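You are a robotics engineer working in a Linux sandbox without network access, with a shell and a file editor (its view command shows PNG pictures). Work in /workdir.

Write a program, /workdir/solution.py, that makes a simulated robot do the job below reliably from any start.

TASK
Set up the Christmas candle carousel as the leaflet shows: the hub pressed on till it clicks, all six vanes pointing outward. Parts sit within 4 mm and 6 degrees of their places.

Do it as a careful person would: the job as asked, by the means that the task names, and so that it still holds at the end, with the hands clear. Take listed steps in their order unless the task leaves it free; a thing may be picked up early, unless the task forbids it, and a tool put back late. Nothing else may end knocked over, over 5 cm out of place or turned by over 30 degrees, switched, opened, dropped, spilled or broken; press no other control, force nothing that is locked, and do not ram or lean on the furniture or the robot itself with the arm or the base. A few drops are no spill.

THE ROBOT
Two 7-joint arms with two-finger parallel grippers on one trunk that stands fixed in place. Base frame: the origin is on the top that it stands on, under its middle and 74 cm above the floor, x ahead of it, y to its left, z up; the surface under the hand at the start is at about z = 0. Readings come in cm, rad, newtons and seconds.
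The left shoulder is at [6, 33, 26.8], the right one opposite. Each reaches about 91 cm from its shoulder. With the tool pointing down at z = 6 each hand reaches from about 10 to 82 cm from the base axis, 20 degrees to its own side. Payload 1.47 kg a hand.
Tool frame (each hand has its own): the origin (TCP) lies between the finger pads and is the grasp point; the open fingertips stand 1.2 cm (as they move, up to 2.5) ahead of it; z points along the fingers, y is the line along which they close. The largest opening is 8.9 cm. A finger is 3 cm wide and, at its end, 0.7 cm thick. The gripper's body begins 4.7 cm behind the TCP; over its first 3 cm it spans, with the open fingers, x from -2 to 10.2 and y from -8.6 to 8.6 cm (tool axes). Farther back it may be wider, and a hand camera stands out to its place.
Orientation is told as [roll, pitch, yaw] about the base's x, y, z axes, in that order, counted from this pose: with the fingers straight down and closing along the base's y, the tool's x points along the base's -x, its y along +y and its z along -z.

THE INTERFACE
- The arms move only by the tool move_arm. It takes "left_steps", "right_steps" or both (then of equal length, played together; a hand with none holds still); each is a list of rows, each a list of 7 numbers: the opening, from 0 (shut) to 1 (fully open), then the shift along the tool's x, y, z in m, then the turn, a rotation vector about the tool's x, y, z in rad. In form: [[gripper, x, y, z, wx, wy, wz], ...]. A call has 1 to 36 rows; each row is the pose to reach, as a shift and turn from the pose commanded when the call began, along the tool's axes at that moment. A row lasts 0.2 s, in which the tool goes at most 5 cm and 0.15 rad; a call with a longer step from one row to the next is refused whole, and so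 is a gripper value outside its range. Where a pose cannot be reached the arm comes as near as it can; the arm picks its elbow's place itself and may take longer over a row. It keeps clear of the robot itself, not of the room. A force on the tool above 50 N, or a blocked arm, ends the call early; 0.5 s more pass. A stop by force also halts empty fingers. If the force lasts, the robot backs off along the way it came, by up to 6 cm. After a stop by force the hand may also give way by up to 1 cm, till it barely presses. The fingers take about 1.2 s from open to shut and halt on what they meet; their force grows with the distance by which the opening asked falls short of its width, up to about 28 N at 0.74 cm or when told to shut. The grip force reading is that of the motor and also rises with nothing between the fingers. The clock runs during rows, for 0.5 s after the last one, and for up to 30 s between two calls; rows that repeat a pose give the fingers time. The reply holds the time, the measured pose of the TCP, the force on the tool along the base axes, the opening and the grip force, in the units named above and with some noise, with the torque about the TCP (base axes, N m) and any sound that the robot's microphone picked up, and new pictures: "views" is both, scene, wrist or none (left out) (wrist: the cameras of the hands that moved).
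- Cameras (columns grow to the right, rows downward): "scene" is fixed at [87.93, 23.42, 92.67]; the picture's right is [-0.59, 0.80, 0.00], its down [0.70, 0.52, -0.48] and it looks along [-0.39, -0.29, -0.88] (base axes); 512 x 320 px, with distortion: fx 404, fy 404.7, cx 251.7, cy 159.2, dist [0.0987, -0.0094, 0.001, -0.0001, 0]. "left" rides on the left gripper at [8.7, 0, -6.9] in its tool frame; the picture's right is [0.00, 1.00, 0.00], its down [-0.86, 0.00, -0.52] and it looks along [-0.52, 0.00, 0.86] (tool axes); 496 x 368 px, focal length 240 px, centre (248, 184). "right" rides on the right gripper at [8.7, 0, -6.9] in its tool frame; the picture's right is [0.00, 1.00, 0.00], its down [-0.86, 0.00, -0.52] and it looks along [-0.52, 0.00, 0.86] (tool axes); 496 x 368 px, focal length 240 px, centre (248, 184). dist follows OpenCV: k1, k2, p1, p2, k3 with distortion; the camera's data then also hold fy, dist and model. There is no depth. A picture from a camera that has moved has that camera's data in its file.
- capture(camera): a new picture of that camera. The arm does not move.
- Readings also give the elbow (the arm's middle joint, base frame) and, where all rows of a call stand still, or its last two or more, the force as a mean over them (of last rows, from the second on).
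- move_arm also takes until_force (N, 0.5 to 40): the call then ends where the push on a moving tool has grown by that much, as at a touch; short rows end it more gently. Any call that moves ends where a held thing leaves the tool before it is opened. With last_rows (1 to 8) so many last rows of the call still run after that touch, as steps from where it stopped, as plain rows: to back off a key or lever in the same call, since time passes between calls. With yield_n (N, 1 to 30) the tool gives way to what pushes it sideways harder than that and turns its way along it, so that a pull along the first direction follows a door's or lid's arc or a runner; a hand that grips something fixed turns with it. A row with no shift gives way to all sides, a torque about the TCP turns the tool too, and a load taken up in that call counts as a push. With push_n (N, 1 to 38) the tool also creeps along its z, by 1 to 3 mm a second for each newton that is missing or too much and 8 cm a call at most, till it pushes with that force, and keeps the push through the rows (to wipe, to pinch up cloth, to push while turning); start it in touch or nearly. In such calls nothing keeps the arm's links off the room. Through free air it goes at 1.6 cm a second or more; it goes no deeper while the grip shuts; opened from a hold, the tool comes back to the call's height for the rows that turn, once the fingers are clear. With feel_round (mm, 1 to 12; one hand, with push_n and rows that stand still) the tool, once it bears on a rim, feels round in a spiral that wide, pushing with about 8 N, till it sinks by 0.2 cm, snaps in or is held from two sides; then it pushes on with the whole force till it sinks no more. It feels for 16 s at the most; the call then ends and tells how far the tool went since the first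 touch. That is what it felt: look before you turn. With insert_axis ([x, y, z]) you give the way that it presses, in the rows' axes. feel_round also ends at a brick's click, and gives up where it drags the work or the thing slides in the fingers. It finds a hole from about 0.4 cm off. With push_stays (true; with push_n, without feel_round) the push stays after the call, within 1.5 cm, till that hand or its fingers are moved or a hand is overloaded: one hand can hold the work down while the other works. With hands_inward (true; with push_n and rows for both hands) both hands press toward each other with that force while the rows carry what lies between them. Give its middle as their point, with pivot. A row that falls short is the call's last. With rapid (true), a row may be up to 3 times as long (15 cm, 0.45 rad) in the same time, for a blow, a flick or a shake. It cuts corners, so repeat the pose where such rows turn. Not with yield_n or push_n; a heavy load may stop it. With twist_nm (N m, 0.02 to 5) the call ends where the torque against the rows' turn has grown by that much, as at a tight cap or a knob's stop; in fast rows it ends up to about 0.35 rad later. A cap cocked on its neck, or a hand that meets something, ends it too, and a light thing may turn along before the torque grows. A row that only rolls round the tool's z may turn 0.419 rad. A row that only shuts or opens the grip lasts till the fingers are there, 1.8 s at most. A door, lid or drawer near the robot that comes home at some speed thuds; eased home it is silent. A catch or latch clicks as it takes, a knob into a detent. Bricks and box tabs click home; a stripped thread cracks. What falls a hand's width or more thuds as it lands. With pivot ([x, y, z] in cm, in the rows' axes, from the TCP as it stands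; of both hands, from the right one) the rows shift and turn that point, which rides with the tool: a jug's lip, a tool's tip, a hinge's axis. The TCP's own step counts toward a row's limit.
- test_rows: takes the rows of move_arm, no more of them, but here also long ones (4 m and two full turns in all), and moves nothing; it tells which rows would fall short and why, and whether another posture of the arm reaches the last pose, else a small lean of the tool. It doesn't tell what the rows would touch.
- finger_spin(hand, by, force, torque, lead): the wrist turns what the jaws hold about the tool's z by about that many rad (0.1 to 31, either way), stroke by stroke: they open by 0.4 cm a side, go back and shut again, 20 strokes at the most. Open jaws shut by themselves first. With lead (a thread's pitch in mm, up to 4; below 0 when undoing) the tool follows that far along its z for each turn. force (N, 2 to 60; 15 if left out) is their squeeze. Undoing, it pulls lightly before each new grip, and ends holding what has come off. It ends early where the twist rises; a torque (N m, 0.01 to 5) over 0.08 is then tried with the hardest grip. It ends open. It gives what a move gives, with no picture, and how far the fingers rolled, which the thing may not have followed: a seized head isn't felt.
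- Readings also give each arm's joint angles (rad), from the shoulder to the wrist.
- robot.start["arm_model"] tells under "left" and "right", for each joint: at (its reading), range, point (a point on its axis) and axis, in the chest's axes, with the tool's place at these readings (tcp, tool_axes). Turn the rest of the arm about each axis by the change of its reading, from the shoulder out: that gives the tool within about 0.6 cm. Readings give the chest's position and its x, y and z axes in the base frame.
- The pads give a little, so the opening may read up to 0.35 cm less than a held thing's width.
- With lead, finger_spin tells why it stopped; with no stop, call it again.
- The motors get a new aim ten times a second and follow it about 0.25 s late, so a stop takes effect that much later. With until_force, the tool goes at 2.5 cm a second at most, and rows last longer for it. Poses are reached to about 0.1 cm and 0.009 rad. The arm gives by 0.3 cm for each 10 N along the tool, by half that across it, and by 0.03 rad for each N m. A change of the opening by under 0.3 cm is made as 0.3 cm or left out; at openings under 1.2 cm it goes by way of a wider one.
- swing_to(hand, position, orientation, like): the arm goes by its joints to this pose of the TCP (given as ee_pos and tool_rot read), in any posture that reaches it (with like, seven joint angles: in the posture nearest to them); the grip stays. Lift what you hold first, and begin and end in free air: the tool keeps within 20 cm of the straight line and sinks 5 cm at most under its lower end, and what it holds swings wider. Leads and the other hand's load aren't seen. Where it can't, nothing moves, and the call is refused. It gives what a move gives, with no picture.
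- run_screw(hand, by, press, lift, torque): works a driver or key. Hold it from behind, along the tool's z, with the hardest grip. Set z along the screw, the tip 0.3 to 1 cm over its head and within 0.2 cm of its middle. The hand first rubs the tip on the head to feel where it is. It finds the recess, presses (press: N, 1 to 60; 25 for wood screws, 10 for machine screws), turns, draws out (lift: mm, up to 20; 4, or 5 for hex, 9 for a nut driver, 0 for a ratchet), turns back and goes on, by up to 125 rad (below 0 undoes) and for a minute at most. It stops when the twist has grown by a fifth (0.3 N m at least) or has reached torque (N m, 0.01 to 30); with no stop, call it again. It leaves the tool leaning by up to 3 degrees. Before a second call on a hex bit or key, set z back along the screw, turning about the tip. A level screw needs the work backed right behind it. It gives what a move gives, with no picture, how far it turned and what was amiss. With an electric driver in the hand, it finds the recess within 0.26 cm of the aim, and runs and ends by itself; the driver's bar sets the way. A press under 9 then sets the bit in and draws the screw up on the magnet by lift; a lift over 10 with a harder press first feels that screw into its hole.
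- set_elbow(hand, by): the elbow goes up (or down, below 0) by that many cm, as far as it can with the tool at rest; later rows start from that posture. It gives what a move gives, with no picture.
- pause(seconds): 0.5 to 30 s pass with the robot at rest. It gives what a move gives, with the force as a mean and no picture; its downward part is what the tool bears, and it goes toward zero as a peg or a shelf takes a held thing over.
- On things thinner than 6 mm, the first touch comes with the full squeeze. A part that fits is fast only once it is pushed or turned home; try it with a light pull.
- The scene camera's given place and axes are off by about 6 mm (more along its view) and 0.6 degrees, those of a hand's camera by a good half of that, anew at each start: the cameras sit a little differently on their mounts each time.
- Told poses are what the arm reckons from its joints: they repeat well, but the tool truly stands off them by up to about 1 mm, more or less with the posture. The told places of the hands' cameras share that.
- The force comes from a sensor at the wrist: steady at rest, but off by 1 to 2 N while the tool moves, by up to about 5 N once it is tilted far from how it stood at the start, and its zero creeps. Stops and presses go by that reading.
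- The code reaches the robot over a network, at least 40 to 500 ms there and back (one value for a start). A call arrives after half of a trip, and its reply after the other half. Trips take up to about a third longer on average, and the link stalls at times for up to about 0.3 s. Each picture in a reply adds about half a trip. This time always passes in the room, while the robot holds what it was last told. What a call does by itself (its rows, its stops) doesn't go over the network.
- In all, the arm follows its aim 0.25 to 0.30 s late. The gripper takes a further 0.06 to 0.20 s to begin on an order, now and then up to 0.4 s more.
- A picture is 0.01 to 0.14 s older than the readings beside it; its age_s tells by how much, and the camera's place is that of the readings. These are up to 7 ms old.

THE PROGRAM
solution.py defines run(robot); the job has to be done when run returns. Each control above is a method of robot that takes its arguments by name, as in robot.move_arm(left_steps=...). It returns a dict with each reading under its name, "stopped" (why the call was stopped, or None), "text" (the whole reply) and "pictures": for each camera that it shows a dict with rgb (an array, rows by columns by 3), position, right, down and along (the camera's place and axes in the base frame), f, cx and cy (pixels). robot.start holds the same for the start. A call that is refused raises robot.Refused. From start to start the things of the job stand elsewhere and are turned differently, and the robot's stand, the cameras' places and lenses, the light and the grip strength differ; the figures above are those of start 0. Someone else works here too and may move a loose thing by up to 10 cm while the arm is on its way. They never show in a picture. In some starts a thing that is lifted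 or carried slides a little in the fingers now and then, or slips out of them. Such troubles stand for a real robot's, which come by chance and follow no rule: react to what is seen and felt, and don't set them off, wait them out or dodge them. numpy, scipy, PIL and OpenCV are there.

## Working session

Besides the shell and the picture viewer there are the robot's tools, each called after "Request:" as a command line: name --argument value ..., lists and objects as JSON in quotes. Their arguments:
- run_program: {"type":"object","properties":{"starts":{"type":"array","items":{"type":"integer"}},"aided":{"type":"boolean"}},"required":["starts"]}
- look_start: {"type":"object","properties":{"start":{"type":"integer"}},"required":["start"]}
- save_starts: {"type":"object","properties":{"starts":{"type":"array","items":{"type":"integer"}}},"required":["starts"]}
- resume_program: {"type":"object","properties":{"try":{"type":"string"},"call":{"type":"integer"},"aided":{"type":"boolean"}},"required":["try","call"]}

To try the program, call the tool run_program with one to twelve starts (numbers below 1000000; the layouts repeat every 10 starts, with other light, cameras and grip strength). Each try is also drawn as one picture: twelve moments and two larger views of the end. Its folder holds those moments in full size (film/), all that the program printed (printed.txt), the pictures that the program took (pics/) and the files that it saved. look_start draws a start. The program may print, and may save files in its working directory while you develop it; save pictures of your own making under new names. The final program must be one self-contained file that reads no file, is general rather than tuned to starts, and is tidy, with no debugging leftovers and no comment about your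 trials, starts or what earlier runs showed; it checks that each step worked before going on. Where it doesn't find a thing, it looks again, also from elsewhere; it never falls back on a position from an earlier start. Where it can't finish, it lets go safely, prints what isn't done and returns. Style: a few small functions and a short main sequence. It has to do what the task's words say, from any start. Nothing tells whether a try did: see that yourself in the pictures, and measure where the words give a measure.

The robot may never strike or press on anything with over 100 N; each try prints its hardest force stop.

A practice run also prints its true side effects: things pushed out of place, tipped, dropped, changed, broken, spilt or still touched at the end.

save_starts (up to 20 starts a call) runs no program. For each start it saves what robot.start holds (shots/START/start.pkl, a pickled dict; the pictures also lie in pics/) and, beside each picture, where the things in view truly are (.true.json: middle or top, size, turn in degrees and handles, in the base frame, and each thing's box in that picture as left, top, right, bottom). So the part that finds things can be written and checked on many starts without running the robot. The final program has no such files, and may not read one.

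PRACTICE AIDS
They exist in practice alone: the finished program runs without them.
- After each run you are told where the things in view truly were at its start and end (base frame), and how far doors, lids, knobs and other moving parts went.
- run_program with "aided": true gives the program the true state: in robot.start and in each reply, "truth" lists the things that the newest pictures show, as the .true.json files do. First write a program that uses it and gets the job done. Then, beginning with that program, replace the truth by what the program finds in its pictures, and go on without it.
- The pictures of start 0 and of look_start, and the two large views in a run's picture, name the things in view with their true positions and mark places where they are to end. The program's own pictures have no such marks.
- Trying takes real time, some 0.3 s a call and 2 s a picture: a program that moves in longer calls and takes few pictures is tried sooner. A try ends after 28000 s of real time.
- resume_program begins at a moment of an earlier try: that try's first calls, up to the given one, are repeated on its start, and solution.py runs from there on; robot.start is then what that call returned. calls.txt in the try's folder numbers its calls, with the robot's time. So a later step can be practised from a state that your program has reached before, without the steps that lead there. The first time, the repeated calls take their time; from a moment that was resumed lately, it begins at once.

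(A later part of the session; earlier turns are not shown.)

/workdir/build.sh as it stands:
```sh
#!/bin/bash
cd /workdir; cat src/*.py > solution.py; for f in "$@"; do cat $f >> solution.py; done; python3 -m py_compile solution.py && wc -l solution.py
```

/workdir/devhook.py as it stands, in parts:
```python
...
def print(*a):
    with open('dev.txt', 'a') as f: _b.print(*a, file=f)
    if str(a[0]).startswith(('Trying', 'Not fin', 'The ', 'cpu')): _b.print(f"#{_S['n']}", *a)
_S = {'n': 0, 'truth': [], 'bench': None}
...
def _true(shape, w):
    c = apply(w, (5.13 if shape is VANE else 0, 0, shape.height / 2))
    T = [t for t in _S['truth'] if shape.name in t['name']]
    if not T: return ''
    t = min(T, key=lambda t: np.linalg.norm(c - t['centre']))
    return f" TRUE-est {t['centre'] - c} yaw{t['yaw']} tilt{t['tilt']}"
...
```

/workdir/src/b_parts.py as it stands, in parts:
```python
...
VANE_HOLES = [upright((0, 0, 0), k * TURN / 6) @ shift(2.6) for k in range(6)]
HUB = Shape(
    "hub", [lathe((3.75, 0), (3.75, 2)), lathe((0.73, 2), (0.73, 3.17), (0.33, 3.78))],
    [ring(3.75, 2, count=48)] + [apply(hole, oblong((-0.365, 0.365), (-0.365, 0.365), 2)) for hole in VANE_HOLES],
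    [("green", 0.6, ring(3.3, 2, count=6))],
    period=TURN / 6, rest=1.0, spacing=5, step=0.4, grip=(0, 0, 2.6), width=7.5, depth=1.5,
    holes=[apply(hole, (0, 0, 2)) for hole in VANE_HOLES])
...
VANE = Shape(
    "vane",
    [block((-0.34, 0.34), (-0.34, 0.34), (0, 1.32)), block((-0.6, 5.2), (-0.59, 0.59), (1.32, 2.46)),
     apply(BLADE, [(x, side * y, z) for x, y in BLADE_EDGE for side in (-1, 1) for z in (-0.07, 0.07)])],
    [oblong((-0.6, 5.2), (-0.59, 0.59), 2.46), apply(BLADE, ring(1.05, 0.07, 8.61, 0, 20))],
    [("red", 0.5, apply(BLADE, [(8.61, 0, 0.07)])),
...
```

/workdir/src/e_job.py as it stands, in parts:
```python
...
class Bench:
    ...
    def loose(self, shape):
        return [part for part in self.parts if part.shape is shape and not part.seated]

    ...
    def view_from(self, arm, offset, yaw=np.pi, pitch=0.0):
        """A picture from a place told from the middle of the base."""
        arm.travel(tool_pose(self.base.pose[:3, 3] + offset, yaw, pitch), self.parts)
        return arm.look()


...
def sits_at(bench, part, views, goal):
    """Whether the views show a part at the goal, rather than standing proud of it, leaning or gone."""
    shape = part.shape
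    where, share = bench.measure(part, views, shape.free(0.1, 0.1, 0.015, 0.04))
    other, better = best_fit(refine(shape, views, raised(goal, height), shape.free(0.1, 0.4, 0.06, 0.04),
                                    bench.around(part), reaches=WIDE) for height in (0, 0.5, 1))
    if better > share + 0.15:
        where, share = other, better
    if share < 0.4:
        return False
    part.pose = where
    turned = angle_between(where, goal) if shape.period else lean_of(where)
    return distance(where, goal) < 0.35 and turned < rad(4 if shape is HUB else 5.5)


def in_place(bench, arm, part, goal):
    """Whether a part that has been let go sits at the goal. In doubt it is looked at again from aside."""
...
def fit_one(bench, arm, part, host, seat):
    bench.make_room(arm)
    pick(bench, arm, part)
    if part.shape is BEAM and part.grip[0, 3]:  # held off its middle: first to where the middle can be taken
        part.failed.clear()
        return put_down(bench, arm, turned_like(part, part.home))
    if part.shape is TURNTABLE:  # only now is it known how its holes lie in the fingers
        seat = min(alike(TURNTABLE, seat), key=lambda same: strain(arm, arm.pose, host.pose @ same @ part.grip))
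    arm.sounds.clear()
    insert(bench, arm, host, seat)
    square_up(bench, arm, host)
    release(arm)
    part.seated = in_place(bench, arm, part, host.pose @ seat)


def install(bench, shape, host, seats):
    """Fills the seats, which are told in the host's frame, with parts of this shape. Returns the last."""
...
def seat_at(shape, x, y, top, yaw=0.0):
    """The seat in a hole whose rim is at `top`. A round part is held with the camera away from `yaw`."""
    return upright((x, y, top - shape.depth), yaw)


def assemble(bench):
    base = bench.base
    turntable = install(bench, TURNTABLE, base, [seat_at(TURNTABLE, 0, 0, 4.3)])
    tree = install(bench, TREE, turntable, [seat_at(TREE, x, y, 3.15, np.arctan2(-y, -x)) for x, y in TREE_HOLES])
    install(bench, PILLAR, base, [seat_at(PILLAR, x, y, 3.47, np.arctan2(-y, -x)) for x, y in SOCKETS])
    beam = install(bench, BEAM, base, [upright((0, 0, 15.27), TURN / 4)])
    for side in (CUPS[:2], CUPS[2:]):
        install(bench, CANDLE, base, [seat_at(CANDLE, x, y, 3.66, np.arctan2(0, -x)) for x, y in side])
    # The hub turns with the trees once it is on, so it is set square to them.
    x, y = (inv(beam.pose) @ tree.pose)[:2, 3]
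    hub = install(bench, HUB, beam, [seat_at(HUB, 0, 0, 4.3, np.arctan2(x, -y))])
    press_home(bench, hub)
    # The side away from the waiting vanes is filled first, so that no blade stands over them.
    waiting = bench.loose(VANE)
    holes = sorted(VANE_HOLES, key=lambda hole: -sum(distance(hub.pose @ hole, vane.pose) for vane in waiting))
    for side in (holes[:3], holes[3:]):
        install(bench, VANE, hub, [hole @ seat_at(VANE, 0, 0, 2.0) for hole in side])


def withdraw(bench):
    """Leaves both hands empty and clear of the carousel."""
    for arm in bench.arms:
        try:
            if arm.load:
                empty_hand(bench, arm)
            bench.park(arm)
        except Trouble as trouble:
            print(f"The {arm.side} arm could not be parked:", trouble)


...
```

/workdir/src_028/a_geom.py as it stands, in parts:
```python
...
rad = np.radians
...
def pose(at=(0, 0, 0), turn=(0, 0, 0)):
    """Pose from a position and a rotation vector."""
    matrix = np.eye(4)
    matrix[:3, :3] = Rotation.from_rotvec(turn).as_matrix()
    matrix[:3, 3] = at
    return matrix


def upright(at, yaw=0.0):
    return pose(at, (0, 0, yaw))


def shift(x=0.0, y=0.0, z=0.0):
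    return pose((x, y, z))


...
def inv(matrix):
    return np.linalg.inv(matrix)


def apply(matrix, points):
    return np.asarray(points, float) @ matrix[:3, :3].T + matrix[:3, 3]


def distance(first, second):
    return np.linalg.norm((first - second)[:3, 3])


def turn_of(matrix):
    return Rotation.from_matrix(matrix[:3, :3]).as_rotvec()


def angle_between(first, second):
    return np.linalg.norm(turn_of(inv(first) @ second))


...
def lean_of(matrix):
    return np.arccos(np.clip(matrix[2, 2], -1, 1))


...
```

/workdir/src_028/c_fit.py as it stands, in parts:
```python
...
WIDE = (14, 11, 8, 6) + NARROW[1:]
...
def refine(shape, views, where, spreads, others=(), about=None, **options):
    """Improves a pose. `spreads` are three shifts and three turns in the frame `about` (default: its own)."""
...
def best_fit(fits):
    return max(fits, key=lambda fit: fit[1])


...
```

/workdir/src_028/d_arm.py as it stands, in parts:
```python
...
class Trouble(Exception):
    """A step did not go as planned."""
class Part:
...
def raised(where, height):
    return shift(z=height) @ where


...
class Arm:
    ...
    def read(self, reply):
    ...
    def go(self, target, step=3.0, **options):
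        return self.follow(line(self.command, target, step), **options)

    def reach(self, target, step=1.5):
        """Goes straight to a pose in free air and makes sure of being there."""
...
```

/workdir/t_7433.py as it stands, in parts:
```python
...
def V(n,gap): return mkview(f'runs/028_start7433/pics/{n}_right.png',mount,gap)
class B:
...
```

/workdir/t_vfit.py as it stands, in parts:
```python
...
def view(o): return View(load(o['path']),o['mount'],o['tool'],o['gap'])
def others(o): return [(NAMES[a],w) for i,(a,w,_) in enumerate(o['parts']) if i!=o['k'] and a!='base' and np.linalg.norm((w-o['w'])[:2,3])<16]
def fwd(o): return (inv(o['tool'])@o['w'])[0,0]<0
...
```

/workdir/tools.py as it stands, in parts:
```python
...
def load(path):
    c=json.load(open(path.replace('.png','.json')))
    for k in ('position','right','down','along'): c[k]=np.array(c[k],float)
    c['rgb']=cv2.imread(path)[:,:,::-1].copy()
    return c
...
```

```bash
cd /workdir && python3 - <<'EOF'
p='src/e_job.py'
s=open(p).read()
i=s.index('    # The side away from the waiting vanes'); j=s.index('def withdraw(')
s=s[:i]+'''    fit_vanes(bench, hub)


'''+s[j:]
i=s.index('def assemble(')
s=s[:i]+'''def inspect_vanes(bench, hub, seats):
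    """Looks over the finished rotor from two sides. Returns the seats in which no vane sits as it should."""
    arm = min(bench.arms, key=lambda arm: distance(arm.pose, hub.pose))
    views, amiss = [bench.view_from(arm, (1, side, 35)) for side in (6, -6)], []
    for seat in seats:
        vane = min(hub.carried, key=lambda vane: distance(vane.pose, hub.pose @ seat))
        if not sits_at(bench, vane, views, hub.pose @ seat):
            print("Trying again: a vane is out of place")
            vane.seated = False
            hub.carried.remove(vane)
            amiss.append(seat)
    return amiss


def fit_vanes(bench, hub):
    """The side away from the waiting vanes is filled first, so that no blade stands over them."""
    waiting = bench.loose(VANE)
    seats = sorted((hole @ seat_at(VANE, 0, 0, 2.0) for hole in VANE_HOLES),
                   key=lambda seat: -sum(distance(hub.pose @ seat, vane.pose) for vane in waiting))
    groups = [seats[:3], seats[3:]]
    for _ in range(3):
        for group in groups:
            install(bench, VANE, hub, group)
        groups = [[seat] for seat in inspect_vanes(bench, hub, seats)]
        if not groups:
            return
    raise Trouble("the vanes do not stay in place")


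'''+s[i:]
s=s.replace("return distance(where, goal) < 0.35 and turned < rad(4 if shape is HUB else 5.5)","return distance(where, goal) < 0.35 and turned < rad(4 if shape is HUB else 6)")
s=s.replace('''    part.seated = in_place(bench, arm, part, host.pose @ seat)
''','''    part.seated = in_place(bench, arm, part, host.pose @ seat)
    if not part.seated:
        print(f"Trying again: the {part.shape.name} does not sit in its place")
''')
open(p,'w').write(s)
EOF
sed -n '/^def fit_one/,/^def press_home/p' src/e_job.py; sed -n '/^def assemble/,/^def withdraw/p' src/e_job.py
cat > t_peg.py <<'EOF'
from t_vfit import *
S=[o for o in D if o['kind']=='held' and o['first'] and fwd(o)][int(sys.argv[1])::2]
for o in S:
    v=view(o);ot=others(o);pads=o['tool']@shift(z=1.2);sh=VANE
    w0,s0=refine(sh,[v],o['w'],(.05,.12,.05,.02,.04,.002),ot,about=pads)
    w1,s1=best_fit([refine(sh,[v],raised(pads@pose(turn=(0,rad(a),0))@inv(pads)@w0,-sl),(.06,.12,.5,.02,.08,.002),ot,about=pads,reaches=WIDE[2:]) for sl,a in product((0,.7),(0,-3.5,3.5,-9,9,-16,16))])
    use=s1>s0+.1 and (distance(w1,w0)>.25 or angle_between(w1,w0)>rad(2))
    e=lambda w:(o['tool'][:3,:3].T@(o['t']['centre']-apply(w,(5.13,0,1.66)))).round(2)
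    dr=lambda w:round(np.degrees(lean_of(w)),1)
    if use or abs(e(w0)[2])>.15 or o['t']['tilt']>3: print(o['run'],o['n'],'USE' if use else 'keep',round(s0,2),round(s1,2),'err',e(w0),e(w1),'tilt',dr(w0),dr(w1),'true',o['t']['tilt'],flush=True)
EOF
(python3 t_peg.py 0 > v/o1.txt & python3 t_peg.py 1 > v/o2.txt; wait); cat v/o1.txt v/o2.txt
```

```text
def fit_one(bench, arm, part, host, seat):
    bench.make_room(arm)
    pick(bench, arm, part)
    if part.shape is BEAM and part.grip[0, 3]:  # held off its middle: first to where the middle can be taken
        part.failed.clear()
        return put_down(bench, arm, turned_like(part, part.home))
    if part.shape is TURNTABLE:  # only now is it known how its holes lie in the fingers
        seat = min(alike(TURNTABLE, seat), key=lambda same: strain(arm, arm.pose, host.pose @ same @ part.grip))
    arm.sounds.clear()
    insert(bench, arm, host, seat)
    square_up(bench, arm, host)
    release(arm)
    part.seated = in_place(bench, arm, part, host.pose @ seat)
    if not part.seated:
        print(f"Trying again: the {part.shape.name} does not sit in its place")


def install(bench, shape, host, seats):
    """Fills the seats, which are told in the host's frame, with parts of this shape. Returns the last."""
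    for _ in range(len(seats) + 9):
        part, arm, seat = plan(bench, shape, host, seats)
        try:
            fit_one(bench, arm, part, host, seat)
        except Trouble as trouble:
            print("Trying again:", trouble)
            empty_hand(bench, arm)
            relocate(bench, part)
        if part.seated:
            host.carried.append(part)
            seats = [other for other in seats if distance(other, seat) > 1]
        if not seats:
            return part
    raise Trouble(f"a {shape.name} could not be fitted")


def press_home(bench, hub):
def assemble(bench):
    base = bench.base
    turntable = install(bench, TURNTABLE, base, [seat_at(TURNTABLE, 0, 0, 4.3)])
    tree = install(bench, TREE, turntable, [seat_at(TREE, x, y, 3.15, np.arctan2(-y, -x)) for x, y in TREE_HOLES])
    install(bench, PILLAR, base, [seat_at(PILLAR, x, y, 3.47, np.arctan2(-y, -x)) for x, y in SOCKETS])
    beam = install(bench, BEAM, base, [upright((0, 0, 15.27), TURN / 4)])
    for side in (CUPS[:2], CUPS[2:]):
        install(bench, CANDLE, base, [seat_at(CANDLE, x, y, 3.66, np.arctan2(0, -x)) for x, y in side])
    # The hub turns with the trees once it is on, so it is set square to them.
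    x, y = (inv(beam.pose) @ tree.pose)[:2, 3]
    hub = install(bench, HUB, beam, [seat_at(HUB, 0, 0, 4.3, np.arctan2(x, -y))])
    press_home(bench, hub)
    fit_vanes(bench, hub)


def withdraw(bench):
022_start16 245 USE 0.45 0.74 err [ 0.   -0.    0.34] [-0.08 -0.01  0.17] tilt 1.3 5.0 true 4
023_start1 339 USE 0.43 0.73 err [0.11 0.02 0.31] [0.02 0.01 0.05] tilt 1.5 3.5 true 3
014_start15 287 USE 0.34 0.62 err [0.14 0.04 0.25] [0.06 0.05 0.02] tilt 1.0 3.0 true 3
016_start2 317 USE 0.39 0.65 err [ 0.01 -0.15  0.28] [-0.07 -0.15  0.05] tilt 1.4 5.0 true 4
017_start20 264 USE 0.37 0.69 err [0.21 0.15 0.33] [0.14 0.16 0.14] tilt 0.9 4.2 true 3
022_start16 277 USE 0.44 0.65 err [-0.03  0.04  0.31] [-0.12  0.03  0.13] tilt 0.9 5.2 true 4
```

```bash
cd /workdir && cat > t_7433e.py <<'EOF'
from t_7433b import *
hub=Part(HUB,upright((46.7,-13.55,19.0),rad(90)))
for n,g in ((404,2.8),(420,2.8),(437,2.8),(455,2.8),(474,2.8),(490,2.8)):
    v=V(n,g); goal=hub.pose@VANE_HOLES[0]@seat_at(VANE,0,0,2.0); p=Part(VANE,goal); b=B([hub,p])
    r=sits_at(b,p,[v],goal); d=inv(goal)@p.pose; print(n,r,d[:3,3].round(2),np.degrees(turn_of(d)).round(1))
EOF
python3 t_7433e.py
cat > inject6.py <<'EOF'


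# ---- test only: vanes are left proud of their holes, or dropped
_T = {'count': 0, 'skip': False}
_lower, _in_place = lower, in_place
def _mode(): return int(abs(np.sum(_S['bench'].robot.start['left_joint angles'])) * 1000) % 5
def lower(arm, where, nudge):
    if arm.load.shape is VANE:
        _T['count'] += 1
        m, c = _mode(), _T['count']
        if (m in (0, 1) and c in (1, 5)) or (m in (2, 3) and c == (2 if m == 2 else 4)):
            tool = where @ inv(arm.hold)
            arm.reach(raised(tool, 1.82)); arm.go(raised(tool, 0.7 if m % 2 else 0.55), 0.1, until_force=6)
            _T['skip'] = m >= 2; print('Trying (test): vane left proud, mode', m)
            return True
        if m == 4 and c == 1:
            arm.reach(raised(where @ shift(3) @ inv(arm.hold), 1.6))
            _T['skip'] = True; print('Trying (test): vane dropped')
            return True
    return _lower(arm, where, nudge)
def in_place(bench, arm, part, goal):
    if _T['skip']:
        _T['skip'] = False; part.pose = goal
        return True
    return _in_place(bench, arm, part, goal)
_sits = sits_at
def sits_at(bench, part, views, goal):
    r = _sits(bench, part, views, goal); d = inv(goal) @ part.pose
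    print(f"  sits #{_S['n']} {len(views)} {r} {part.shape.name} {d[:3,3]} {np.degrees(turn_of(d)).round(1)}" + _true(part.shape, part.pose))
    return r
EOF
./build.sh devhook.py inject6.py; awk 'length>120' src/*.py
python3 - <<'EOF'
import pickle,glob,numpy as np
for f in sorted(glob.glob('/workdir/shots/*/start.pkl'),key=lambda f:int(f.split('/')[-2])):
    s=pickle.load(open(f,'rb')); print(f.split('/')[-2],int(abs(np.sum(s['left_joint angles']))*1000)%5,end=' | ')
EOF
```

```text
404 False [-0.11 -0.06  0.64] [-2.4  9.8 -2.2]
420 False [0.07 0.02 0.56] [-1.6 11.9 -1.8]
437 False [0. 0. 0.] [0. 0. 0.]
455 False [0. 0. 0.] [0. 0. 0.]
474 False [0. 0. 0.] [0. 0. 0.]
490 False [0. 0. 0.] [0. 0. 0.]
1299 solution.py
0 4 | 1 0 | 2 3 | 3 3 | 4 0 | 5 3 | 6 1 | 7 3 | 8 1 | 9 0 | 10 4 | 11 4 | 12 4 | 13 0 | 14 3 | 15 4 | 16 0 | 17 1 | 18 0 | 19 4 | 20 2 | 21 1 | 22 2 | 23 1 | 24 3 | 25 0 | 26 2 | 27 3 | 28 4 | 29 1 | 
```

Request:
run_program --starts '[1,4,6,29,20,26,2,7,11,12]' --aided true

```text
start 1: the program ran to its end; ended at 840 s after 368 calls; force stops 0; side effects: none; picture: runs/030_start1/film.png
truly, at the start (base frame, cm): white turntable middle [44.3, 21.7, 10.0], turned 90.0 degrees; wooden fir tree middle [58.8, 4.5, 4.3], turned 90.0 degrees; wooden fir tree middle [58.8, 11.5, 4.3], turned 90.0 degrees; turned pillar middle [41.8, 4.5, 8.7], turned 90.0 degrees; turned pillar middle [41.8, 11.0, 8.7], turned 90.0 degrees; red cross beam middle [65.8, 15.5, 1.7], turned 90.0 degrees; short ivory candle middle [50.3, 3.0, 4.6], turned 90.0 degrees; short ivory candle middle [51.5, 7.5, 4.6], turned 90.0 degrees; short ivory candle middle [50.3, 12.0, 4.6], turned 90.0 degrees; short ivory candle middle [51.5, 16.5, 4.6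], turned 90.0 degrees; wooden vane middle [63.3, -35.1, 4.0], turned -90.0 degrees; wooden vane middle [53.3, -35.1, 4.0], turned -90.0 degrees; wooden vane middle [43.3, -35.1, 4.0], turned -90.0 degrees; wooden vane middle [63.3, -48.1, 4.0], turned -90.0 degrees; wooden vane middle [53.3, -48.1, 4.0], turned -90.0 degrees; wooden vane middle [43.3, -48.1, 4.0], turned -90.0 degrees
truly, at the end (base frame, cm): white turntable middle [51.8, -13.5, 11.9], turned 91.0 degrees; wooden fir tree middle [55.4, -13.5, 8.4], turned -178.0 degrees; wooden fir tree middle [48.3, -13.6, 8.4], turned -165.0 degrees; turned pillar middle [51.8, -21.0, 10.4], turned 30.0 degrees; turned pillar middle [51.9, -6.0, 10.4], turned 104.0 degrees; red cross beam middle [51.9, -13.5, 16.9], turned 90.0 degrees; short ivory candle middle [58.3, -20.1, 6.6], turned 16.0 degrees; short ivory candle middle [58.4, -7.1, 6.6], turned 120.0 degrees; short ivory candle middle [45.3, -20.1, 6.6], turned 59.0 degrees; wooden vane middle [58.4, -9.4, 21.1], turned 32.0 degrees; wooden vane middle [45.0, -9.9, 21.1], turned 152.0 degrees; wooden vane middle [51.5, -5.8, 21.1], turned 92.0 degrees; wooden vane middle [58.6, -17.2, 21.2], turned -29.0 degrees; wooden vane middle [45.2, -17.5, 21.2], turned -150.0 degrees; wooden vane middle [52.1, -21.3, 21.1], turned -88.0 degrees; green vane hub middle [51.8, -13.5, 20.9], turned 32.0 degrees
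#225 The hub has clicked.
#238 Trying (test): vane left proud, mode 0
#246 Trying again: the vane does not sit in its place
#306 Trying (test): vane left proud, mode 0
#348 Trying again: a vane is out of place
#367 The carousel is set up.
#368 cpu 83.761045502

start 4: the program ran to its end; ended at 1611 s after 750 calls; force stops 0; side effects: none; picture: runs/030_start4/film.png
truly, at the start (base frame, cm): white turntable middle [39.3, 21.7, 10.0], turned 90.0 degrees; wooden fir tree middle [53.8, 4.5, 4.3], turned 90.0 degrees; wooden fir tree middle [53.8, 11.5, 4.3], turned 90.0 degrees; turned pillar middle [36.8, 4.5, 8.7], turned 90.0 degrees; turned pillar middle [36.8, 11.0, 8.7], turned 90.0 degrees; red cross beam middle [60.8, 15.5, 1.7], turned 90.0 degrees; short ivory candle middle [45.3, 3.0, 4.6], turned 90.0 degrees; short ivory candle middle [46.5, 7.5, 4.6], turned 90.0 degrees; short ivory candle middle [45.3, 12.0, 4.6], turned 90.0 degrees; short ivory candle middle [46.5, 16.5, 4.6], turned 90.0 degrees; wooden vane middle [58.3, -35.1, 4.0], turned -90.0 degrees; wooden vane middle [48.3, -35.1, 4.0], turned -90.0 degrees; wooden vane middle [38.3, -35.1, 4.0], turned -90.0 degrees; wooden vane middle [58.3, -48.1, 4.0], turned -90.0 degrees; wooden vane middle [48.3, -48.1, 4.0], turned -90.0 degrees; wooden vane middle [38.3, -48.1, 4.0], turned -90.0 degrees
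truly, at the end (base frame, cm): white turntable middle [51.5, -22.3, 9.5], turned 129.0 degrees; wooden fir tree middle [57.2, -20.9, 4.0], turned -133.0 degrees; wooden fir tree middle [50.1, -21.4, 4.0], turned -128.0 degrees; turned pillar middle [47.2, -23.0, 10.4], turned 29.0 degrees; turned pillar middle [48.3, -7.8, 10.4], turned 116.0 degrees; red cross beam middle [51.7, -24.4, 10.0], turned 141.0 degrees; short ivory candle middle [54.2, -22.1, 6.6], turned 1.0 degrees; short ivory candle middle [54.8, -9.1, 6.6], turned 146.0 degrees; short ivory candle middle [41.8, -8.5, 6.6], turned 58.0 degrees; short ivory candle middle [41.2, -21.5, 6.6], turned 58.0 degrees; wooden vane middle [58.3, -35.1, 4.0], turned -90.0 degrees; wooden vane middle [44.5, -4.3, 3.4], turned 76.0 degrees; wooden vane middle [38.4, -35.2, 3.9], turned -90.0 degrees; wooden vane middle [58.3, -48.1, 4.0], turned -90.0 degrees; wooden vane middle [48.3, -48.1, 4.0], turned -90.0 degrees; wooden vane middle [38.3, -48.1, 4.0], turned -90.0 degrees
#207 The hub has clicked.
#220 Trying (test): vane left proud, mode 0
#227 Trying again: the vane does not sit in its place
#251 Trying again: the base is out of sight or lies on its side
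#264 Trying (test): vane left proud, mode 0
#298 Trying again: the hub is not to be seen
#351 Trying again: the hub is not to be seen
#392 Trying again: the hub is not to be seen
#436 Trying again: the hub is not to be seen
#501 Trying again: the hub is not to be seen
#567 Trying again: the hub is not to be seen
#609 Trying again: the hub is not to be seen
#650 Trying again: the hub is not to be seen
#691 Trying again: the hub is not to be seen
#733 Trying again: the hub is not to be seen
#749 Not finished: a vane could not be fitted. Still to be fitted: 6 x vane.
#750 cpu 102.67880688

start 6: the program ran to its end; ended at 1788 s after 808 calls; force stops 0; side effects: none; picture: runs/030_start6/film.png
truly, at the start (base frame, cm): white turntable middle [39.3, 21.7, 10.0], turned 90.0 degrees; wooden fir tree middle [53.8, 4.5, 4.3], turned 90.0 degrees; wooden fir tree middle [53.8, 11.5, 4.3], turned 90.0 degrees; turned pillar middle [36.8, 4.5, 8.7], turned 90.0 degrees; turned pillar middle [36.8, 11.0, 8.7], turned 90.0 degrees; red cross beam middle [60.8, 15.5, 1.7], turned 90.0 degrees; short ivory candle middle [45.3, 3.0, 4.6], turned 90.0 degrees; short ivory candle middle [46.5, 7.5, 4.6], turned 90.0 degrees; short ivory candle middle [45.3, 12.0, 4.6], turned 90.0 degrees; short ivory candle middle [46.5, 16.5, 4.6], turned 90.0 degrees; wooden vane middle [58.3, -35.1, 4.0], turned -90.0 degrees; wooden vane middle [48.3, -35.1, 4.0], turned -90.0 degrees; wooden vane middle [38.3, -35.1, 4.0], turned -90.0 degrees; wooden vane middle [58.3, -48.1, 4.0], turned -90.0 degrees; wooden vane middle [48.3, -48.1, 4.0], turned -90.0 degrees; wooden vane middle [38.3, -48.1, 4.0], turned -90.0 degrees
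truly, at the end (base frame, cm): white turntable middle [52.3, -25.6, 10.0], turned 144.0 degrees; wooden fir tree middle [54.4, -23.0, 6.3], turned -119.0 degrees; wooden fir tree middle [50.2, -28.7, 6.7], turned -123.0 degrees; turned pillar middle [54.7, -14.4, 3.9], turned 98.0 degrees; turned pillar middle [46.8, -6.0, 10.4], turned 89.0 degrees; red cross beam middle [52.3, -25.4, 12.1], turned 50.0 degrees; short ivory candle middle [53.3, -20.1, 6.6], turned 2.0 degrees; short ivory candle middle [53.3, -7.0, 6.6], turned 149.0 degrees; short ivory candle middle [40.3, -7.0, 6.6], turned 60.0 degrees; short ivory candle middle [40.3, -20.0, 6.6], turned 60.0 degrees; wooden vane middle [58.3, -35.1, 4.0], turned -90.0 degrees; wooden vane middle [39.1, -3.6, 2.8], turned 172.0 degrees; wooden vane middle [38.5, -35.1, 4.0], turned -88.0 degrees; wooden vane middle [58.3, -48.1, 4.0], turned -90.0 degrees; wooden vane middle [48.3, -48.1, 4.0], turned -90.0 degrees; wooden vane middle [38.3, -48.1, 4.0], turned -90.0 degrees
#208 The hub has clicked.
#221 Trying (test): vane left proud, mode 1
#228 Trying again: the vane does not sit in its place
#252 Trying again: the base is out of sight or lies on its side
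#265 Trying (test): vane left proud, mode 1
#299 Trying again: the hub is not to be seen
#339 Trying again: the hub is not to be seen
#392 Trying again: the hub is not to be seen
#434 Trying again: the hub is not to be seen
#488 Trying again: the hub is not to be seen
#542 Trying again: the hub is not to be seen
#608 Trying again: the hub is not to be seen
#673 Trying again: the hub is not to be seen
#727 Trying again: the hub is not to be seen
#780 Trying again: the hub is not to be seen
#807 Not finished: a vane could not be fitted. Still to be fitted: 6 x vane.
#808 cpu 92.429074562

start 29: the program ran to its end; ended at 814 s after 351 calls; force stops 0; side effects: none; picture: runs/030_start29/film.png
truly, at the start (base frame, cm): white turntable middle [44.3, 21.7, 10.0], turned 90.0 degrees; wooden fir tree middle [58.8, 4.5, 4.3], turned 90.0 degrees; wooden fir tree middle [58.8, 11.5, 4.3], turned 90.0 degrees; turned pillar middle [41.8, 4.5, 8.7], turned 90.0 degrees; turned pillar middle [41.8, 11.0, 8.7], turned 90.0 degrees; red cross beam middle [65.8, 15.5, 1.7], turned 90.0 degrees; short ivory candle middle [50.3, 3.0, 4.6], turned 90.0 degrees; short ivory candle middle [51.5, 7.5, 4.6], turned 90.0 degrees; short ivory candle middle [50.3, 12.0, 4.6], turned 90.0 degrees; short ivory candle middle [51.5, 16.5, 4.6], turned 90.0 degrees; wooden vane middle [63.3, -35.1, 4.0], turned -90.0 degrees; wooden vane middle [53.3, -35.1, 4.0], turned -90.0 degrees; wooden vane middle [43.3, -35.1, 4.0], turned -90.0 degrees; wooden vane middle [63.3, -48.1, 4.0], turned -90.0 degrees; wooden vane middle [53.3, -48.1, 4.0], turned -90.0 degrees; wooden vane middle [43.3, -48.1, 4.0], turned -90.0 degrees
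truly, at the end (base frame, cm): white turntable middle [51.8, -13.5, 11.9], turned 91.0 degrees; wooden fir tree middle [55.4, -13.5, 8.4], turned 179.0 degrees; wooden fir tree middle [48.2, -13.6, 8.4], turned -167.0 degrees; turned pillar middle [51.8, -21.0, 10.4], turned 60.0 degrees; turned pillar middle [51.8, -6.0, 10.4], turned 121.0 degrees; red cross beam middle [51.8, -13.5, 16.9], turned 90.0 degrees; short ivory candle middle [58.3, -20.0, 6.6], turned 0.0 degrees; short ivory candle middle [58.3, -7.0, 6.6], turned 121.0 degrees; short ivory candle middle [45.3, -7.0, 6.6], turned 60.0 degrees; short ivory candle middle [45.3, -20.0, 6.6], turned 59.0 degrees; wooden vane middle [58.5, -9.6, 21.1], turned 30.0 degrees; wooden vane middle [51.8, -5.8, 21.1], turned 90.0 degrees; wooden vane middle [45.1, -9.7, 21.1], turned 150.0 degrees; wooden vane middle [58.5, -17.4, 21.1], turned -30.0 degrees; wooden vane middle [45.1, -17.4, 21.1], turned -150.0 degrees; wooden vane middle [51.9, -21.3, 21.1], turned -90.0 degrees
#209 The hub has clicked.
#222 Trying (test): vane left proud, mode 1
#286 Trying (test): vane left proud, mode 1
#293 Trying again: the vane does not sit in its place
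#350 Trying again: a vane is out of place
#350 Not finished: there is no room to take a vane. Still to be fitted: 1 x vane.
#351 cpu 69.999295956

start 20: the program ran to its end; ended at 870 s after 397 calls; force stops 0; side effects: none; picture: runs/030_start20/film.png
truly, at the start (base frame, cm): white turntable middle [39.3, 21.7, 10.0], turned 90.0 degrees; wooden fir tree middle [53.8, 4.5, 4.3], turned 90.0 degrees; wooden fir tree middle [53.8, 11.5, 4.3], turned 90.0 degrees; turned pillar middle [36.8, 4.5, 8.7], turned 90.0 degrees; turned pillar middle [36.8, 11.0, 8.7], turned 90.0 degrees; red cross beam middle [60.8, 15.5, 1.7], turned 90.0 degrees; short ivory candle middle [45.3, 3.0, 4.6], turned 90.0 degrees; short ivory candle middle [46.5, 7.5, 4.6], turned 90.0 degrees; short ivory candle middle [45.3, 12.0, 4.6], turned 90.0 degrees; short ivory candle middle [46.5, 16.5, 4.6], turned 90.0 degrees; wooden vane middle [58.3, -35.1, 4.0], turned -90.0 degrees; wooden vane middle [48.3, -35.1, 4.0], turned -90.0 degrees; wooden vane middle [38.3, -35.1, 4.0], turned -90.0 degrees; wooden vane middle [58.3, -48.1, 4.0], turned -90.0 degrees; wooden vane middle [48.3, -48.1, 4.0], turned -90.0 degrees; wooden vane middle [38.3, -48.1, 4.0], turned -90.0 degrees
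truly, at the end (base frame, cm): white turntable middle [46.8, -13.5, 11.9], turned 92.0 degrees; wooden fir tree middle [50.4, -13.4, 8.4], turned -178.0 degrees; wooden fir tree middle [43.2, -13.7, 8.4], turned 32.0 degrees; turned pillar middle [46.8, -21.0, 10.4], turned -31.0 degrees; turned pillar middle [46.8, -6.0, 10.4], turned 120.0 degrees; red cross beam middle [46.8, -13.6, 16.9], turned 90.0 degrees; short ivory candle middle [53.3, -20.0, 6.6], turned 0.0 degrees; short ivory candle middle [53.3, -7.0, 6.6], turned 150.0 degrees; short ivory candle middle [40.3, -7.0, 6.6], turned 60.0 degrees; short ivory candle middle [40.3, -20.0, 6.6], turned 60.0 degrees; wooden vane middle [53.4, -9.5, 21.1], turned 32.0 degrees; wooden vane middle [46.6, -5.8, 21.1], turned 92.0 degrees; wooden vane middle [40.0, -9.8, 21.3], turned 152.0 degrees; wooden vane middle [53.6, -17.2, 21.1], turned -28.0 degrees; wooden vane middle [40.2, -17.6, 21.1], turned -148.0 degrees; wooden vane middle [47.0, -21.3, 21.1], turned -88.0 degrees
#205 The hub has clicked.
#233 Trying (test): vane left proud, mode 2
#335 Trying again: the vane does not go in
#395 Trying again: a vane is out of place
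#395 Not finished: there is no room to take a vane. Still to be fitted: 1 x vane.
#397 cpu 75.417584584

start 26: the program ran to its end; ended at 895 s after 340 calls; force stops 0; side effects: none; picture: runs/030_start26/film.png
truly, at the start (base frame, cm): white turntable middle [39.3, 21.7, 10.0], turned 90.0 degrees; wooden fir tree middle [53.8, 4.5, 4.3], turned 90.0 degrees; wooden fir tree middle [53.8, 11.5, 4.3], turned 90.0 degrees; turned pillar middle [36.8, 4.5, 8.7], turned 90.0 degrees; turned pillar middle [36.8, 11.0, 8.7], turned 90.0 degrees; red cross beam middle [60.8, 15.5, 1.7], turned 90.0 degrees; short ivory candle middle [45.3, 3.0, 4.6], turned 90.0 degrees; short ivory candle middle [46.5, 7.5, 4.6], turned 90.0 degrees; short ivory candle middle [45.3, 12.0, 4.6], turned 90.0 degrees; short ivory candle middle [46.5, 16.5, 4.6], turned 90.0 degrees; wooden vane middle [58.3, -35.1, 4.0], turned -90.0 degrees; wooden vane middle [48.3, -35.1, 4.0], turned -90.0 degrees; wooden vane middle [38.3, -35.1, 4.0], turned -90.0 degrees; wooden vane middle [58.3, -48.1, 4.0], turned -90.0 degrees; wooden vane middle [48.3, -48.1, 4.0], turned -90.0 degrees; wooden vane middle [38.3, -48.1, 4.0], turned -90.0 degrees
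truly, at the end (base frame, cm): white turntable middle [46.8, -13.5, 11.9], turned 91.0 degrees; wooden fir tree middle [50.4, -13.5, 8.4], turned 173.0 degrees; wooden fir tree middle [43.2, -13.6, 8.4], turned 180.0 degrees; turned pillar middle [46.8, -21.0, 10.4], turned 57.0 degrees; turned pillar middle [46.8, -6.0, 10.4], turned 120.0 degrees; red cross beam middle [46.8, -13.6, 16.9], turned 90.0 degrees; short ivory candle middle [53.3, -20.0, 6.6], turned 0.0 degrees; short ivory candle middle [53.3, -7.0, 6.6], turned 147.0 degrees; short ivory candle middle [40.3, -7.0, 6.6], turned 60.0 degrees; short ivory candle middle [40.3, -20.0, 6.6], turned 58.0 degrees; wooden vane middle [53.5, -9.7, 21.1], turned 30.0 degrees; wooden vane middle [46.8, -5.8, 21.1], turned 90.0 degrees; wooden vane middle [40.1, -9.6, 21.2], turned 150.0 degrees; wooden vane middle [53.5, -17.4, 21.1], turned -30.0 degrees; wooden vane middle [40.1, -17.4, 21.1], turned -150.0 degrees; wooden vane middle [46.8, -21.3, 21.1], turned -90.0 degrees
#194 Trying again: stopped in row 8 (left hand): the held thing left the tool; the commanded pose is now the measured one
#211 Trying again: stopped in row 13 (left hand): the held thing left the tool; the commanded pose is now the measured one
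#240 The hub has clicked.
#268 Trying (test): vane left proud, mode 2
#338 The carousel is set up.
#340 cpu 72.521695672

start 2: the program ran to its end; ended at 814 s after 327 calls; force stops 0; side effects: none; picture: runs/030_start2/film.png
truly, at the start (base frame, cm): white turntable middle [39.3, 21.7, 10.0], turned 90.0 degrees; wooden fir tree middle [53.8, 4.5, 4.3], turned 90.0 degrees; wooden fir tree middle [53.8, 11.5, 4.3], turned 90.0 degrees; turned pillar middle [36.8, 4.5, 8.7], turned 90.0 degrees; turned pillar middle [36.8, 11.0, 8.7], turned 90.0 degrees; red cross beam middle [60.8, 15.5, 1.7], turned 90.0 degrees; short ivory candle middle [45.3, 3.0, 4.6], turned 90.0 degrees; short ivory candle middle [46.5, 7.5, 4.6], turned 90.0 degrees; short ivory candle middle [45.3, 12.0, 4.6], turned 90.0 degrees; short ivory candle middle [46.5, 16.5, 4.6], turned 90.0 degrees; wooden vane middle [58.3, -35.1, 4.0], turned -90.0 degrees; wooden vane middle [48.3, -35.1, 4.0], turned -90.0 degrees; wooden vane middle [38.3, -35.1, 4.0], turned -90.0 degrees; wooden vane middle [58.3, -48.1, 4.0], turned -90.0 degrees; wooden vane middle [48.3, -48.1, 4.0], turned -90.0 degrees; wooden vane middle [38.3, -48.1, 4.0], turned -90.0 degrees
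truly, at the end (base frame, cm): white turntable middle [46.8, -13.5, 11.9], turned 90.0 degrees; wooden fir tree middle [50.4, -13.5, 8.4], turned -180.0 degrees; wooden fir tree middle [43.2, -13.5, 8.4], turned 179.0 degrees; turned pillar middle [46.8, -21.0, 10.4], turned 60.0 degrees; turned pillar middle [46.8, -6.0, 10.4], turned 120.0 degrees; red cross beam middle [46.8, -13.5, 16.9], turned 90.0 degrees; short ivory candle middle [53.3, -20.1, 6.6], turned -9.0 degrees; short ivory candle middle [53.3, -7.1, 6.6], turned 150.0 degrees; short ivory candle middle [40.3, -7.0, 6.6], turned 60.0 degrees; short ivory candle middle [40.3, -20.0, 6.6], turned 60.0 degrees; wooden vane middle [53.6, -9.8, 21.1], turned 29.0 degrees; wooden vane middle [46.9, -5.8, 21.1], turned 89.0 degrees; wooden vane middle [40.2, -9.5, 21.1], turned 149.0 degrees; wooden vane middle [53.4, -17.5, 21.1], turned -31.0 degrees; wooden vane middle [40.0, -17.3, 21.1], turned -151.0 degrees; wooden vane middle [46.7, -21.3, 21.1], turned -91.0 degrees
#209 The hub has clicked.
#268 Trying (test): vane left proud, mode 3
#307 Trying again: a vane is out of place
#325 The carousel is set up.
#327 cpu 71.975134677

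start 7: the program ran to its end; ended at 842 s after 374 calls; force stops 0; side effects: none; picture: runs/030_start7/film.png
truly, at the start (base frame, cm): white turntable middle [39.3, 21.7, 10.0], turned 90.0 degrees; wooden fir tree middle [53.8, 4.5, 4.3], turned 90.0 degrees; wooden fir tree middle [53.8, 11.5, 4.3], turned 90.0 degrees; turned pillar middle [36.8, 4.5, 8.7], turned 90.0 degrees; turned pillar middle [36.8, 11.0, 8.7], turned 90.0 degrees; red cross beam middle [60.8, 15.5, 1.7], turned 90.0 degrees; short ivory candle middle [45.3, 3.0, 4.6], turned 90.0 degrees; short ivory candle middle [46.5, 7.5, 4.6], turned 90.0 degrees; short ivory candle middle [45.3, 12.0, 4.6], turned 90.0 degrees; short ivory candle middle [46.5, 16.5, 4.6], turned 90.0 degrees; wooden vane middle [58.3, -35.1, 4.0], turned -90.0 degrees; wooden vane middle [48.3, -35.1, 4.0], turned -90.0 degrees; wooden vane middle [38.3, -35.1, 4.0], turned -90.0 degrees; wooden vane middle [58.3, -48.1, 4.0], turned -90.0 degrees; wooden vane middle [48.3, -48.1, 4.0], turned -90.0 degrees; wooden vane middle [38.3, -48.1, 4.0], turned -90.0 degrees
truly, at the end (base frame, cm): white turntable middle [46.9, -13.6, 11.9], turned -90.0 degrees; wooden fir tree middle [50.4, -13.6, 8.4], turned -180.0 degrees; wooden fir tree middle [43.3, -13.6, 8.4], turned 179.0 degrees; turned pillar middle [46.8, -21.1, 10.4], turned 60.0 degrees; turned pillar middle [46.9, -6.1, 10.4], turned 121.0 degrees; red cross beam middle [46.9, -13.6, 16.9], turned 90.0 degrees; short ivory candle middle [53.3, -20.1, 6.6], turned -12.0 degrees; short ivory candle middle [53.4, -7.1, 6.6], turned 150.0 degrees; short ivory candle middle [40.4, -7.1, 6.6], turned 59.0 degrees; short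 ivory candle middle [40.4, -20.1, 6.6], turned 60.0 degrees; wooden vane middle [53.6, -9.8, 21.1], turned 29.0 degrees; wooden vane middle [47.0, -5.8, 21.1], turned 89.0 degrees; wooden vane middle [40.2, -9.6, 21.1], turned 149.0 degrees; wooden vane middle [53.5, -17.5, 21.1], turned -31.0 degrees; wooden vane middle [40.1, -17.4, 21.3], turned -151.0 degrees; wooden vane middle [46.8, -21.3, 21.1], turned -91.0 degrees
#38 Trying again: stopped in row 14 (left hand): the held thing left the tool; the commanded pose is now the measured one
#79 Trying again: the turntable does not sit in its place
#274 The hub has clicked.
#333 Trying (test): vane left proud, mode 3
#372 The carousel is set up.
#374 cpu 84.871786794

start 11: the program ran to its end; ended at 765 s after 319 calls; force stops 0; side effects: none; picture: runs/030_start11/film.png
truly, at the start (base frame, cm): white turntable middle [44.3, 21.7, 10.0], turned 90.0 degrees; wooden fir tree middle [58.8, 4.5, 4.3], turned 90.0 degrees; wooden fir tree middle [58.8, 11.5, 4.3], turned 90.0 degrees; turned pillar middle [41.8, 4.5, 8.7], turned 90.0 degrees; turned pillar middle [41.8, 11.0, 8.7], turned 90.0 degrees; red cross beam middle [65.8, 15.5, 1.7], turned 90.0 degrees; short ivory candle middle [50.3, 3.0, 4.6], turned 90.0 degrees; short ivory candle middle [51.5, 7.5, 4.6], turned 90.0 degrees; short ivory candle middle [50.3, 12.0, 4.6], turned 90.0 degrees; short ivory candle middle [51.5, 16.5, 4.6], turned 90.0 degrees; wooden vane middle [63.3, -35.1, 4.0], turned -90.0 degrees; wooden vane middle [53.3, -35.1, 4.0], turned -90.0 degrees; wooden vane middle [43.3, -35.1, 4.0], turned -90.0 degrees; wooden vane middle [63.3, -48.1, 4.0], turned -90.0 degrees; wooden vane middle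 [53.3, -48.1, 4.0], turned -90.0 degrees; wooden vane middle [43.3, -48.1, 4.0], turned -90.0 degrees
truly, at the end (base frame, cm): white turntable middle [51.8, -13.5, 11.9], turned 91.0 degrees; wooden fir tree middle [55.4, -13.5, 8.4], turned -179.0 degrees; wooden fir tree middle [48.3, -13.6, 8.4], turned -179.0 degrees; turned pillar middle [51.8, -21.0, 10.4], turned 60.0 degrees; turned pillar middle [51.8, -6.1, 10.4], turned 121.0 degrees; red cross beam middle [51.8, -13.5, 16.9], turned 90.0 degrees; short ivory candle middle [58.3, -20.0, 6.6], turned 0.0 degrees; short ivory candle middle [58.3, -7.1, 6.6], turned 120.0 degrees; short ivory candle middle [45.3, -20.1, 6.6], turned 60.0 degrees; wooden vane middle [58.4, -9.5, 21.1], turned 31.0 degrees; wooden vane middle [46.7, 1.4, 2.8], turned -66.0 degrees; wooden vane middle [45.0, -9.8, 21.1], turned 151.0 degrees; wooden vane middle [58.6, -17.3, 21.1], turned -29.0 degrees; wooden vane middle [45.2, -17.6, 21.1], turned -149.0 degrees; wooden vane middle [52.0, -21.3, 21.1], turned -89.0 degrees; green vane hub middle [51.8, -13.5, 20.9], turned 31.0 degrees
#205 The hub has clicked.
#217 Trying (test): vane dropped
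#303 Trying again: a vane is out of place
#305 Trying again: the vane is not seen where it was
#318 Not finished: the vane is out of sight or lies on its side. Still to be fitted: 1 x vane.
#319 cpu 75.375208939

start 12: the program ran to its end; ended at 1014 s after 448 calls; force stops 0; side effects: none; picture: runs/030_start12/film.png
truly, at the start (base frame, cm): white turntable middle [39.3, 21.7, 10.0], turned 90.0 degrees; wooden fir tree middle [53.8, 4.5, 4.3], turned 90.0 degrees; wooden fir tree middle [53.8, 11.5, 4.3], turned 90.0 degrees; turned pillar middle [36.8, 4.5, 8.7], turned 90.0 degrees; turned pillar middle [36.8, 11.0, 8.7], turned 90.0 degrees; red cross beam middle [60.8, 15.5, 1.7], turned 90.0 degrees; short ivory candle middle [45.3, 3.0, 4.6], turned 90.0 degrees; short ivory candle middle [46.5, 7.5, 4.6], turned 90.0 degrees; short ivory candle middle [45.3, 12.0, 4.6], turned 90.0 degrees; short ivory candle middle [46.5, 16.5, 4.6], turned 90.0 degrees; wooden vane middle [58.3, -35.1, 4.0], turned -90.0 degrees; wooden vane middle [48.3, -35.1, 4.0], turned -90.0 degrees; wooden vane middle [38.3, -35.1, 4.0], turned -90.0 degrees; wooden vane middle [58.3, -48.1, 4.0], turned -90.0 degrees; wooden vane middle [48.3, -48.1, 4.0], turned -90.0 degrees; wooden vane middle [38.3, -48.1, 4.0], turned -90.0 degrees
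truly, at the end (base frame, cm): white turntable middle [46.8, -13.5, 11.9], turned 93.0 degrees; wooden fir tree middle [50.4, -13.4, 8.4], turned -178.0 degrees; wooden fir tree middle [43.3, -13.7, 8.4], turned -177.0 degrees; turned pillar middle [46.8, -21.0, 10.4], turned 60.0 degrees; turned pillar middle [46.8, -6.0, 10.4], turned 121.0 degrees; red cross beam middle [46.8, -13.5, 16.9], turned 90.0 degrees; short ivory candle middle [53.3, -20.0, 6.6], turned 0.0 degrees; short ivory candle middle [53.3, -7.0, 6.6], turned 150.0 degrees; short ivory candle middle [40.3, -7.0, 6.6], turned 60.0 degrees; short ivory candle middle [40.3, -20.0, 6.6], turned 58.0 degrees; wooden vane middle [53.6, -9.8, 21.1], turned 29.0 degrees; wooden vane middle [49.4, 3.4, 2.4], turned -101.0 degrees; wooden vane middle [40.2, -9.5, 21.1], turned 149.0 degrees; wooden vane middle [53.4, -17.5, 21.1], turned -31.0 degrees; wooden vane middle [40.0, -17.3, 21.1], turned -151.0 degrees; wooden vane middle [46.7, -21.3, 21.1], turned -91.0 degrees
#201 Trying again: stopped in row 7 (left hand): the held thing left the tool; the commanded pose is now the measured one
#232 The hub has clicked.
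#244 Trying (test): vane dropped
#333 Trying again: a vane is out of place
#335 Trying again: the vane is not seen where it was
#353 Trying again: the vane is not seen where it was
#363 Trying again: the vane is not seen where it was
#373 Trying again: the vane is not seen where it was
#383 Trying again: the vane is not seen where it was
#393 Trying again: the vane is not seen where it was
#403 Trying again: the vane is not seen where it was
#414 Trying again: the vane is not seen where it was
#425 Trying again: the vane is not seen where it was
#437 Trying again: the vane is not seen where it was
#447 Not finished: a vane could not be fitted. Still to be fitted: 1 x vane.
#448 cpu 79.630140308
```

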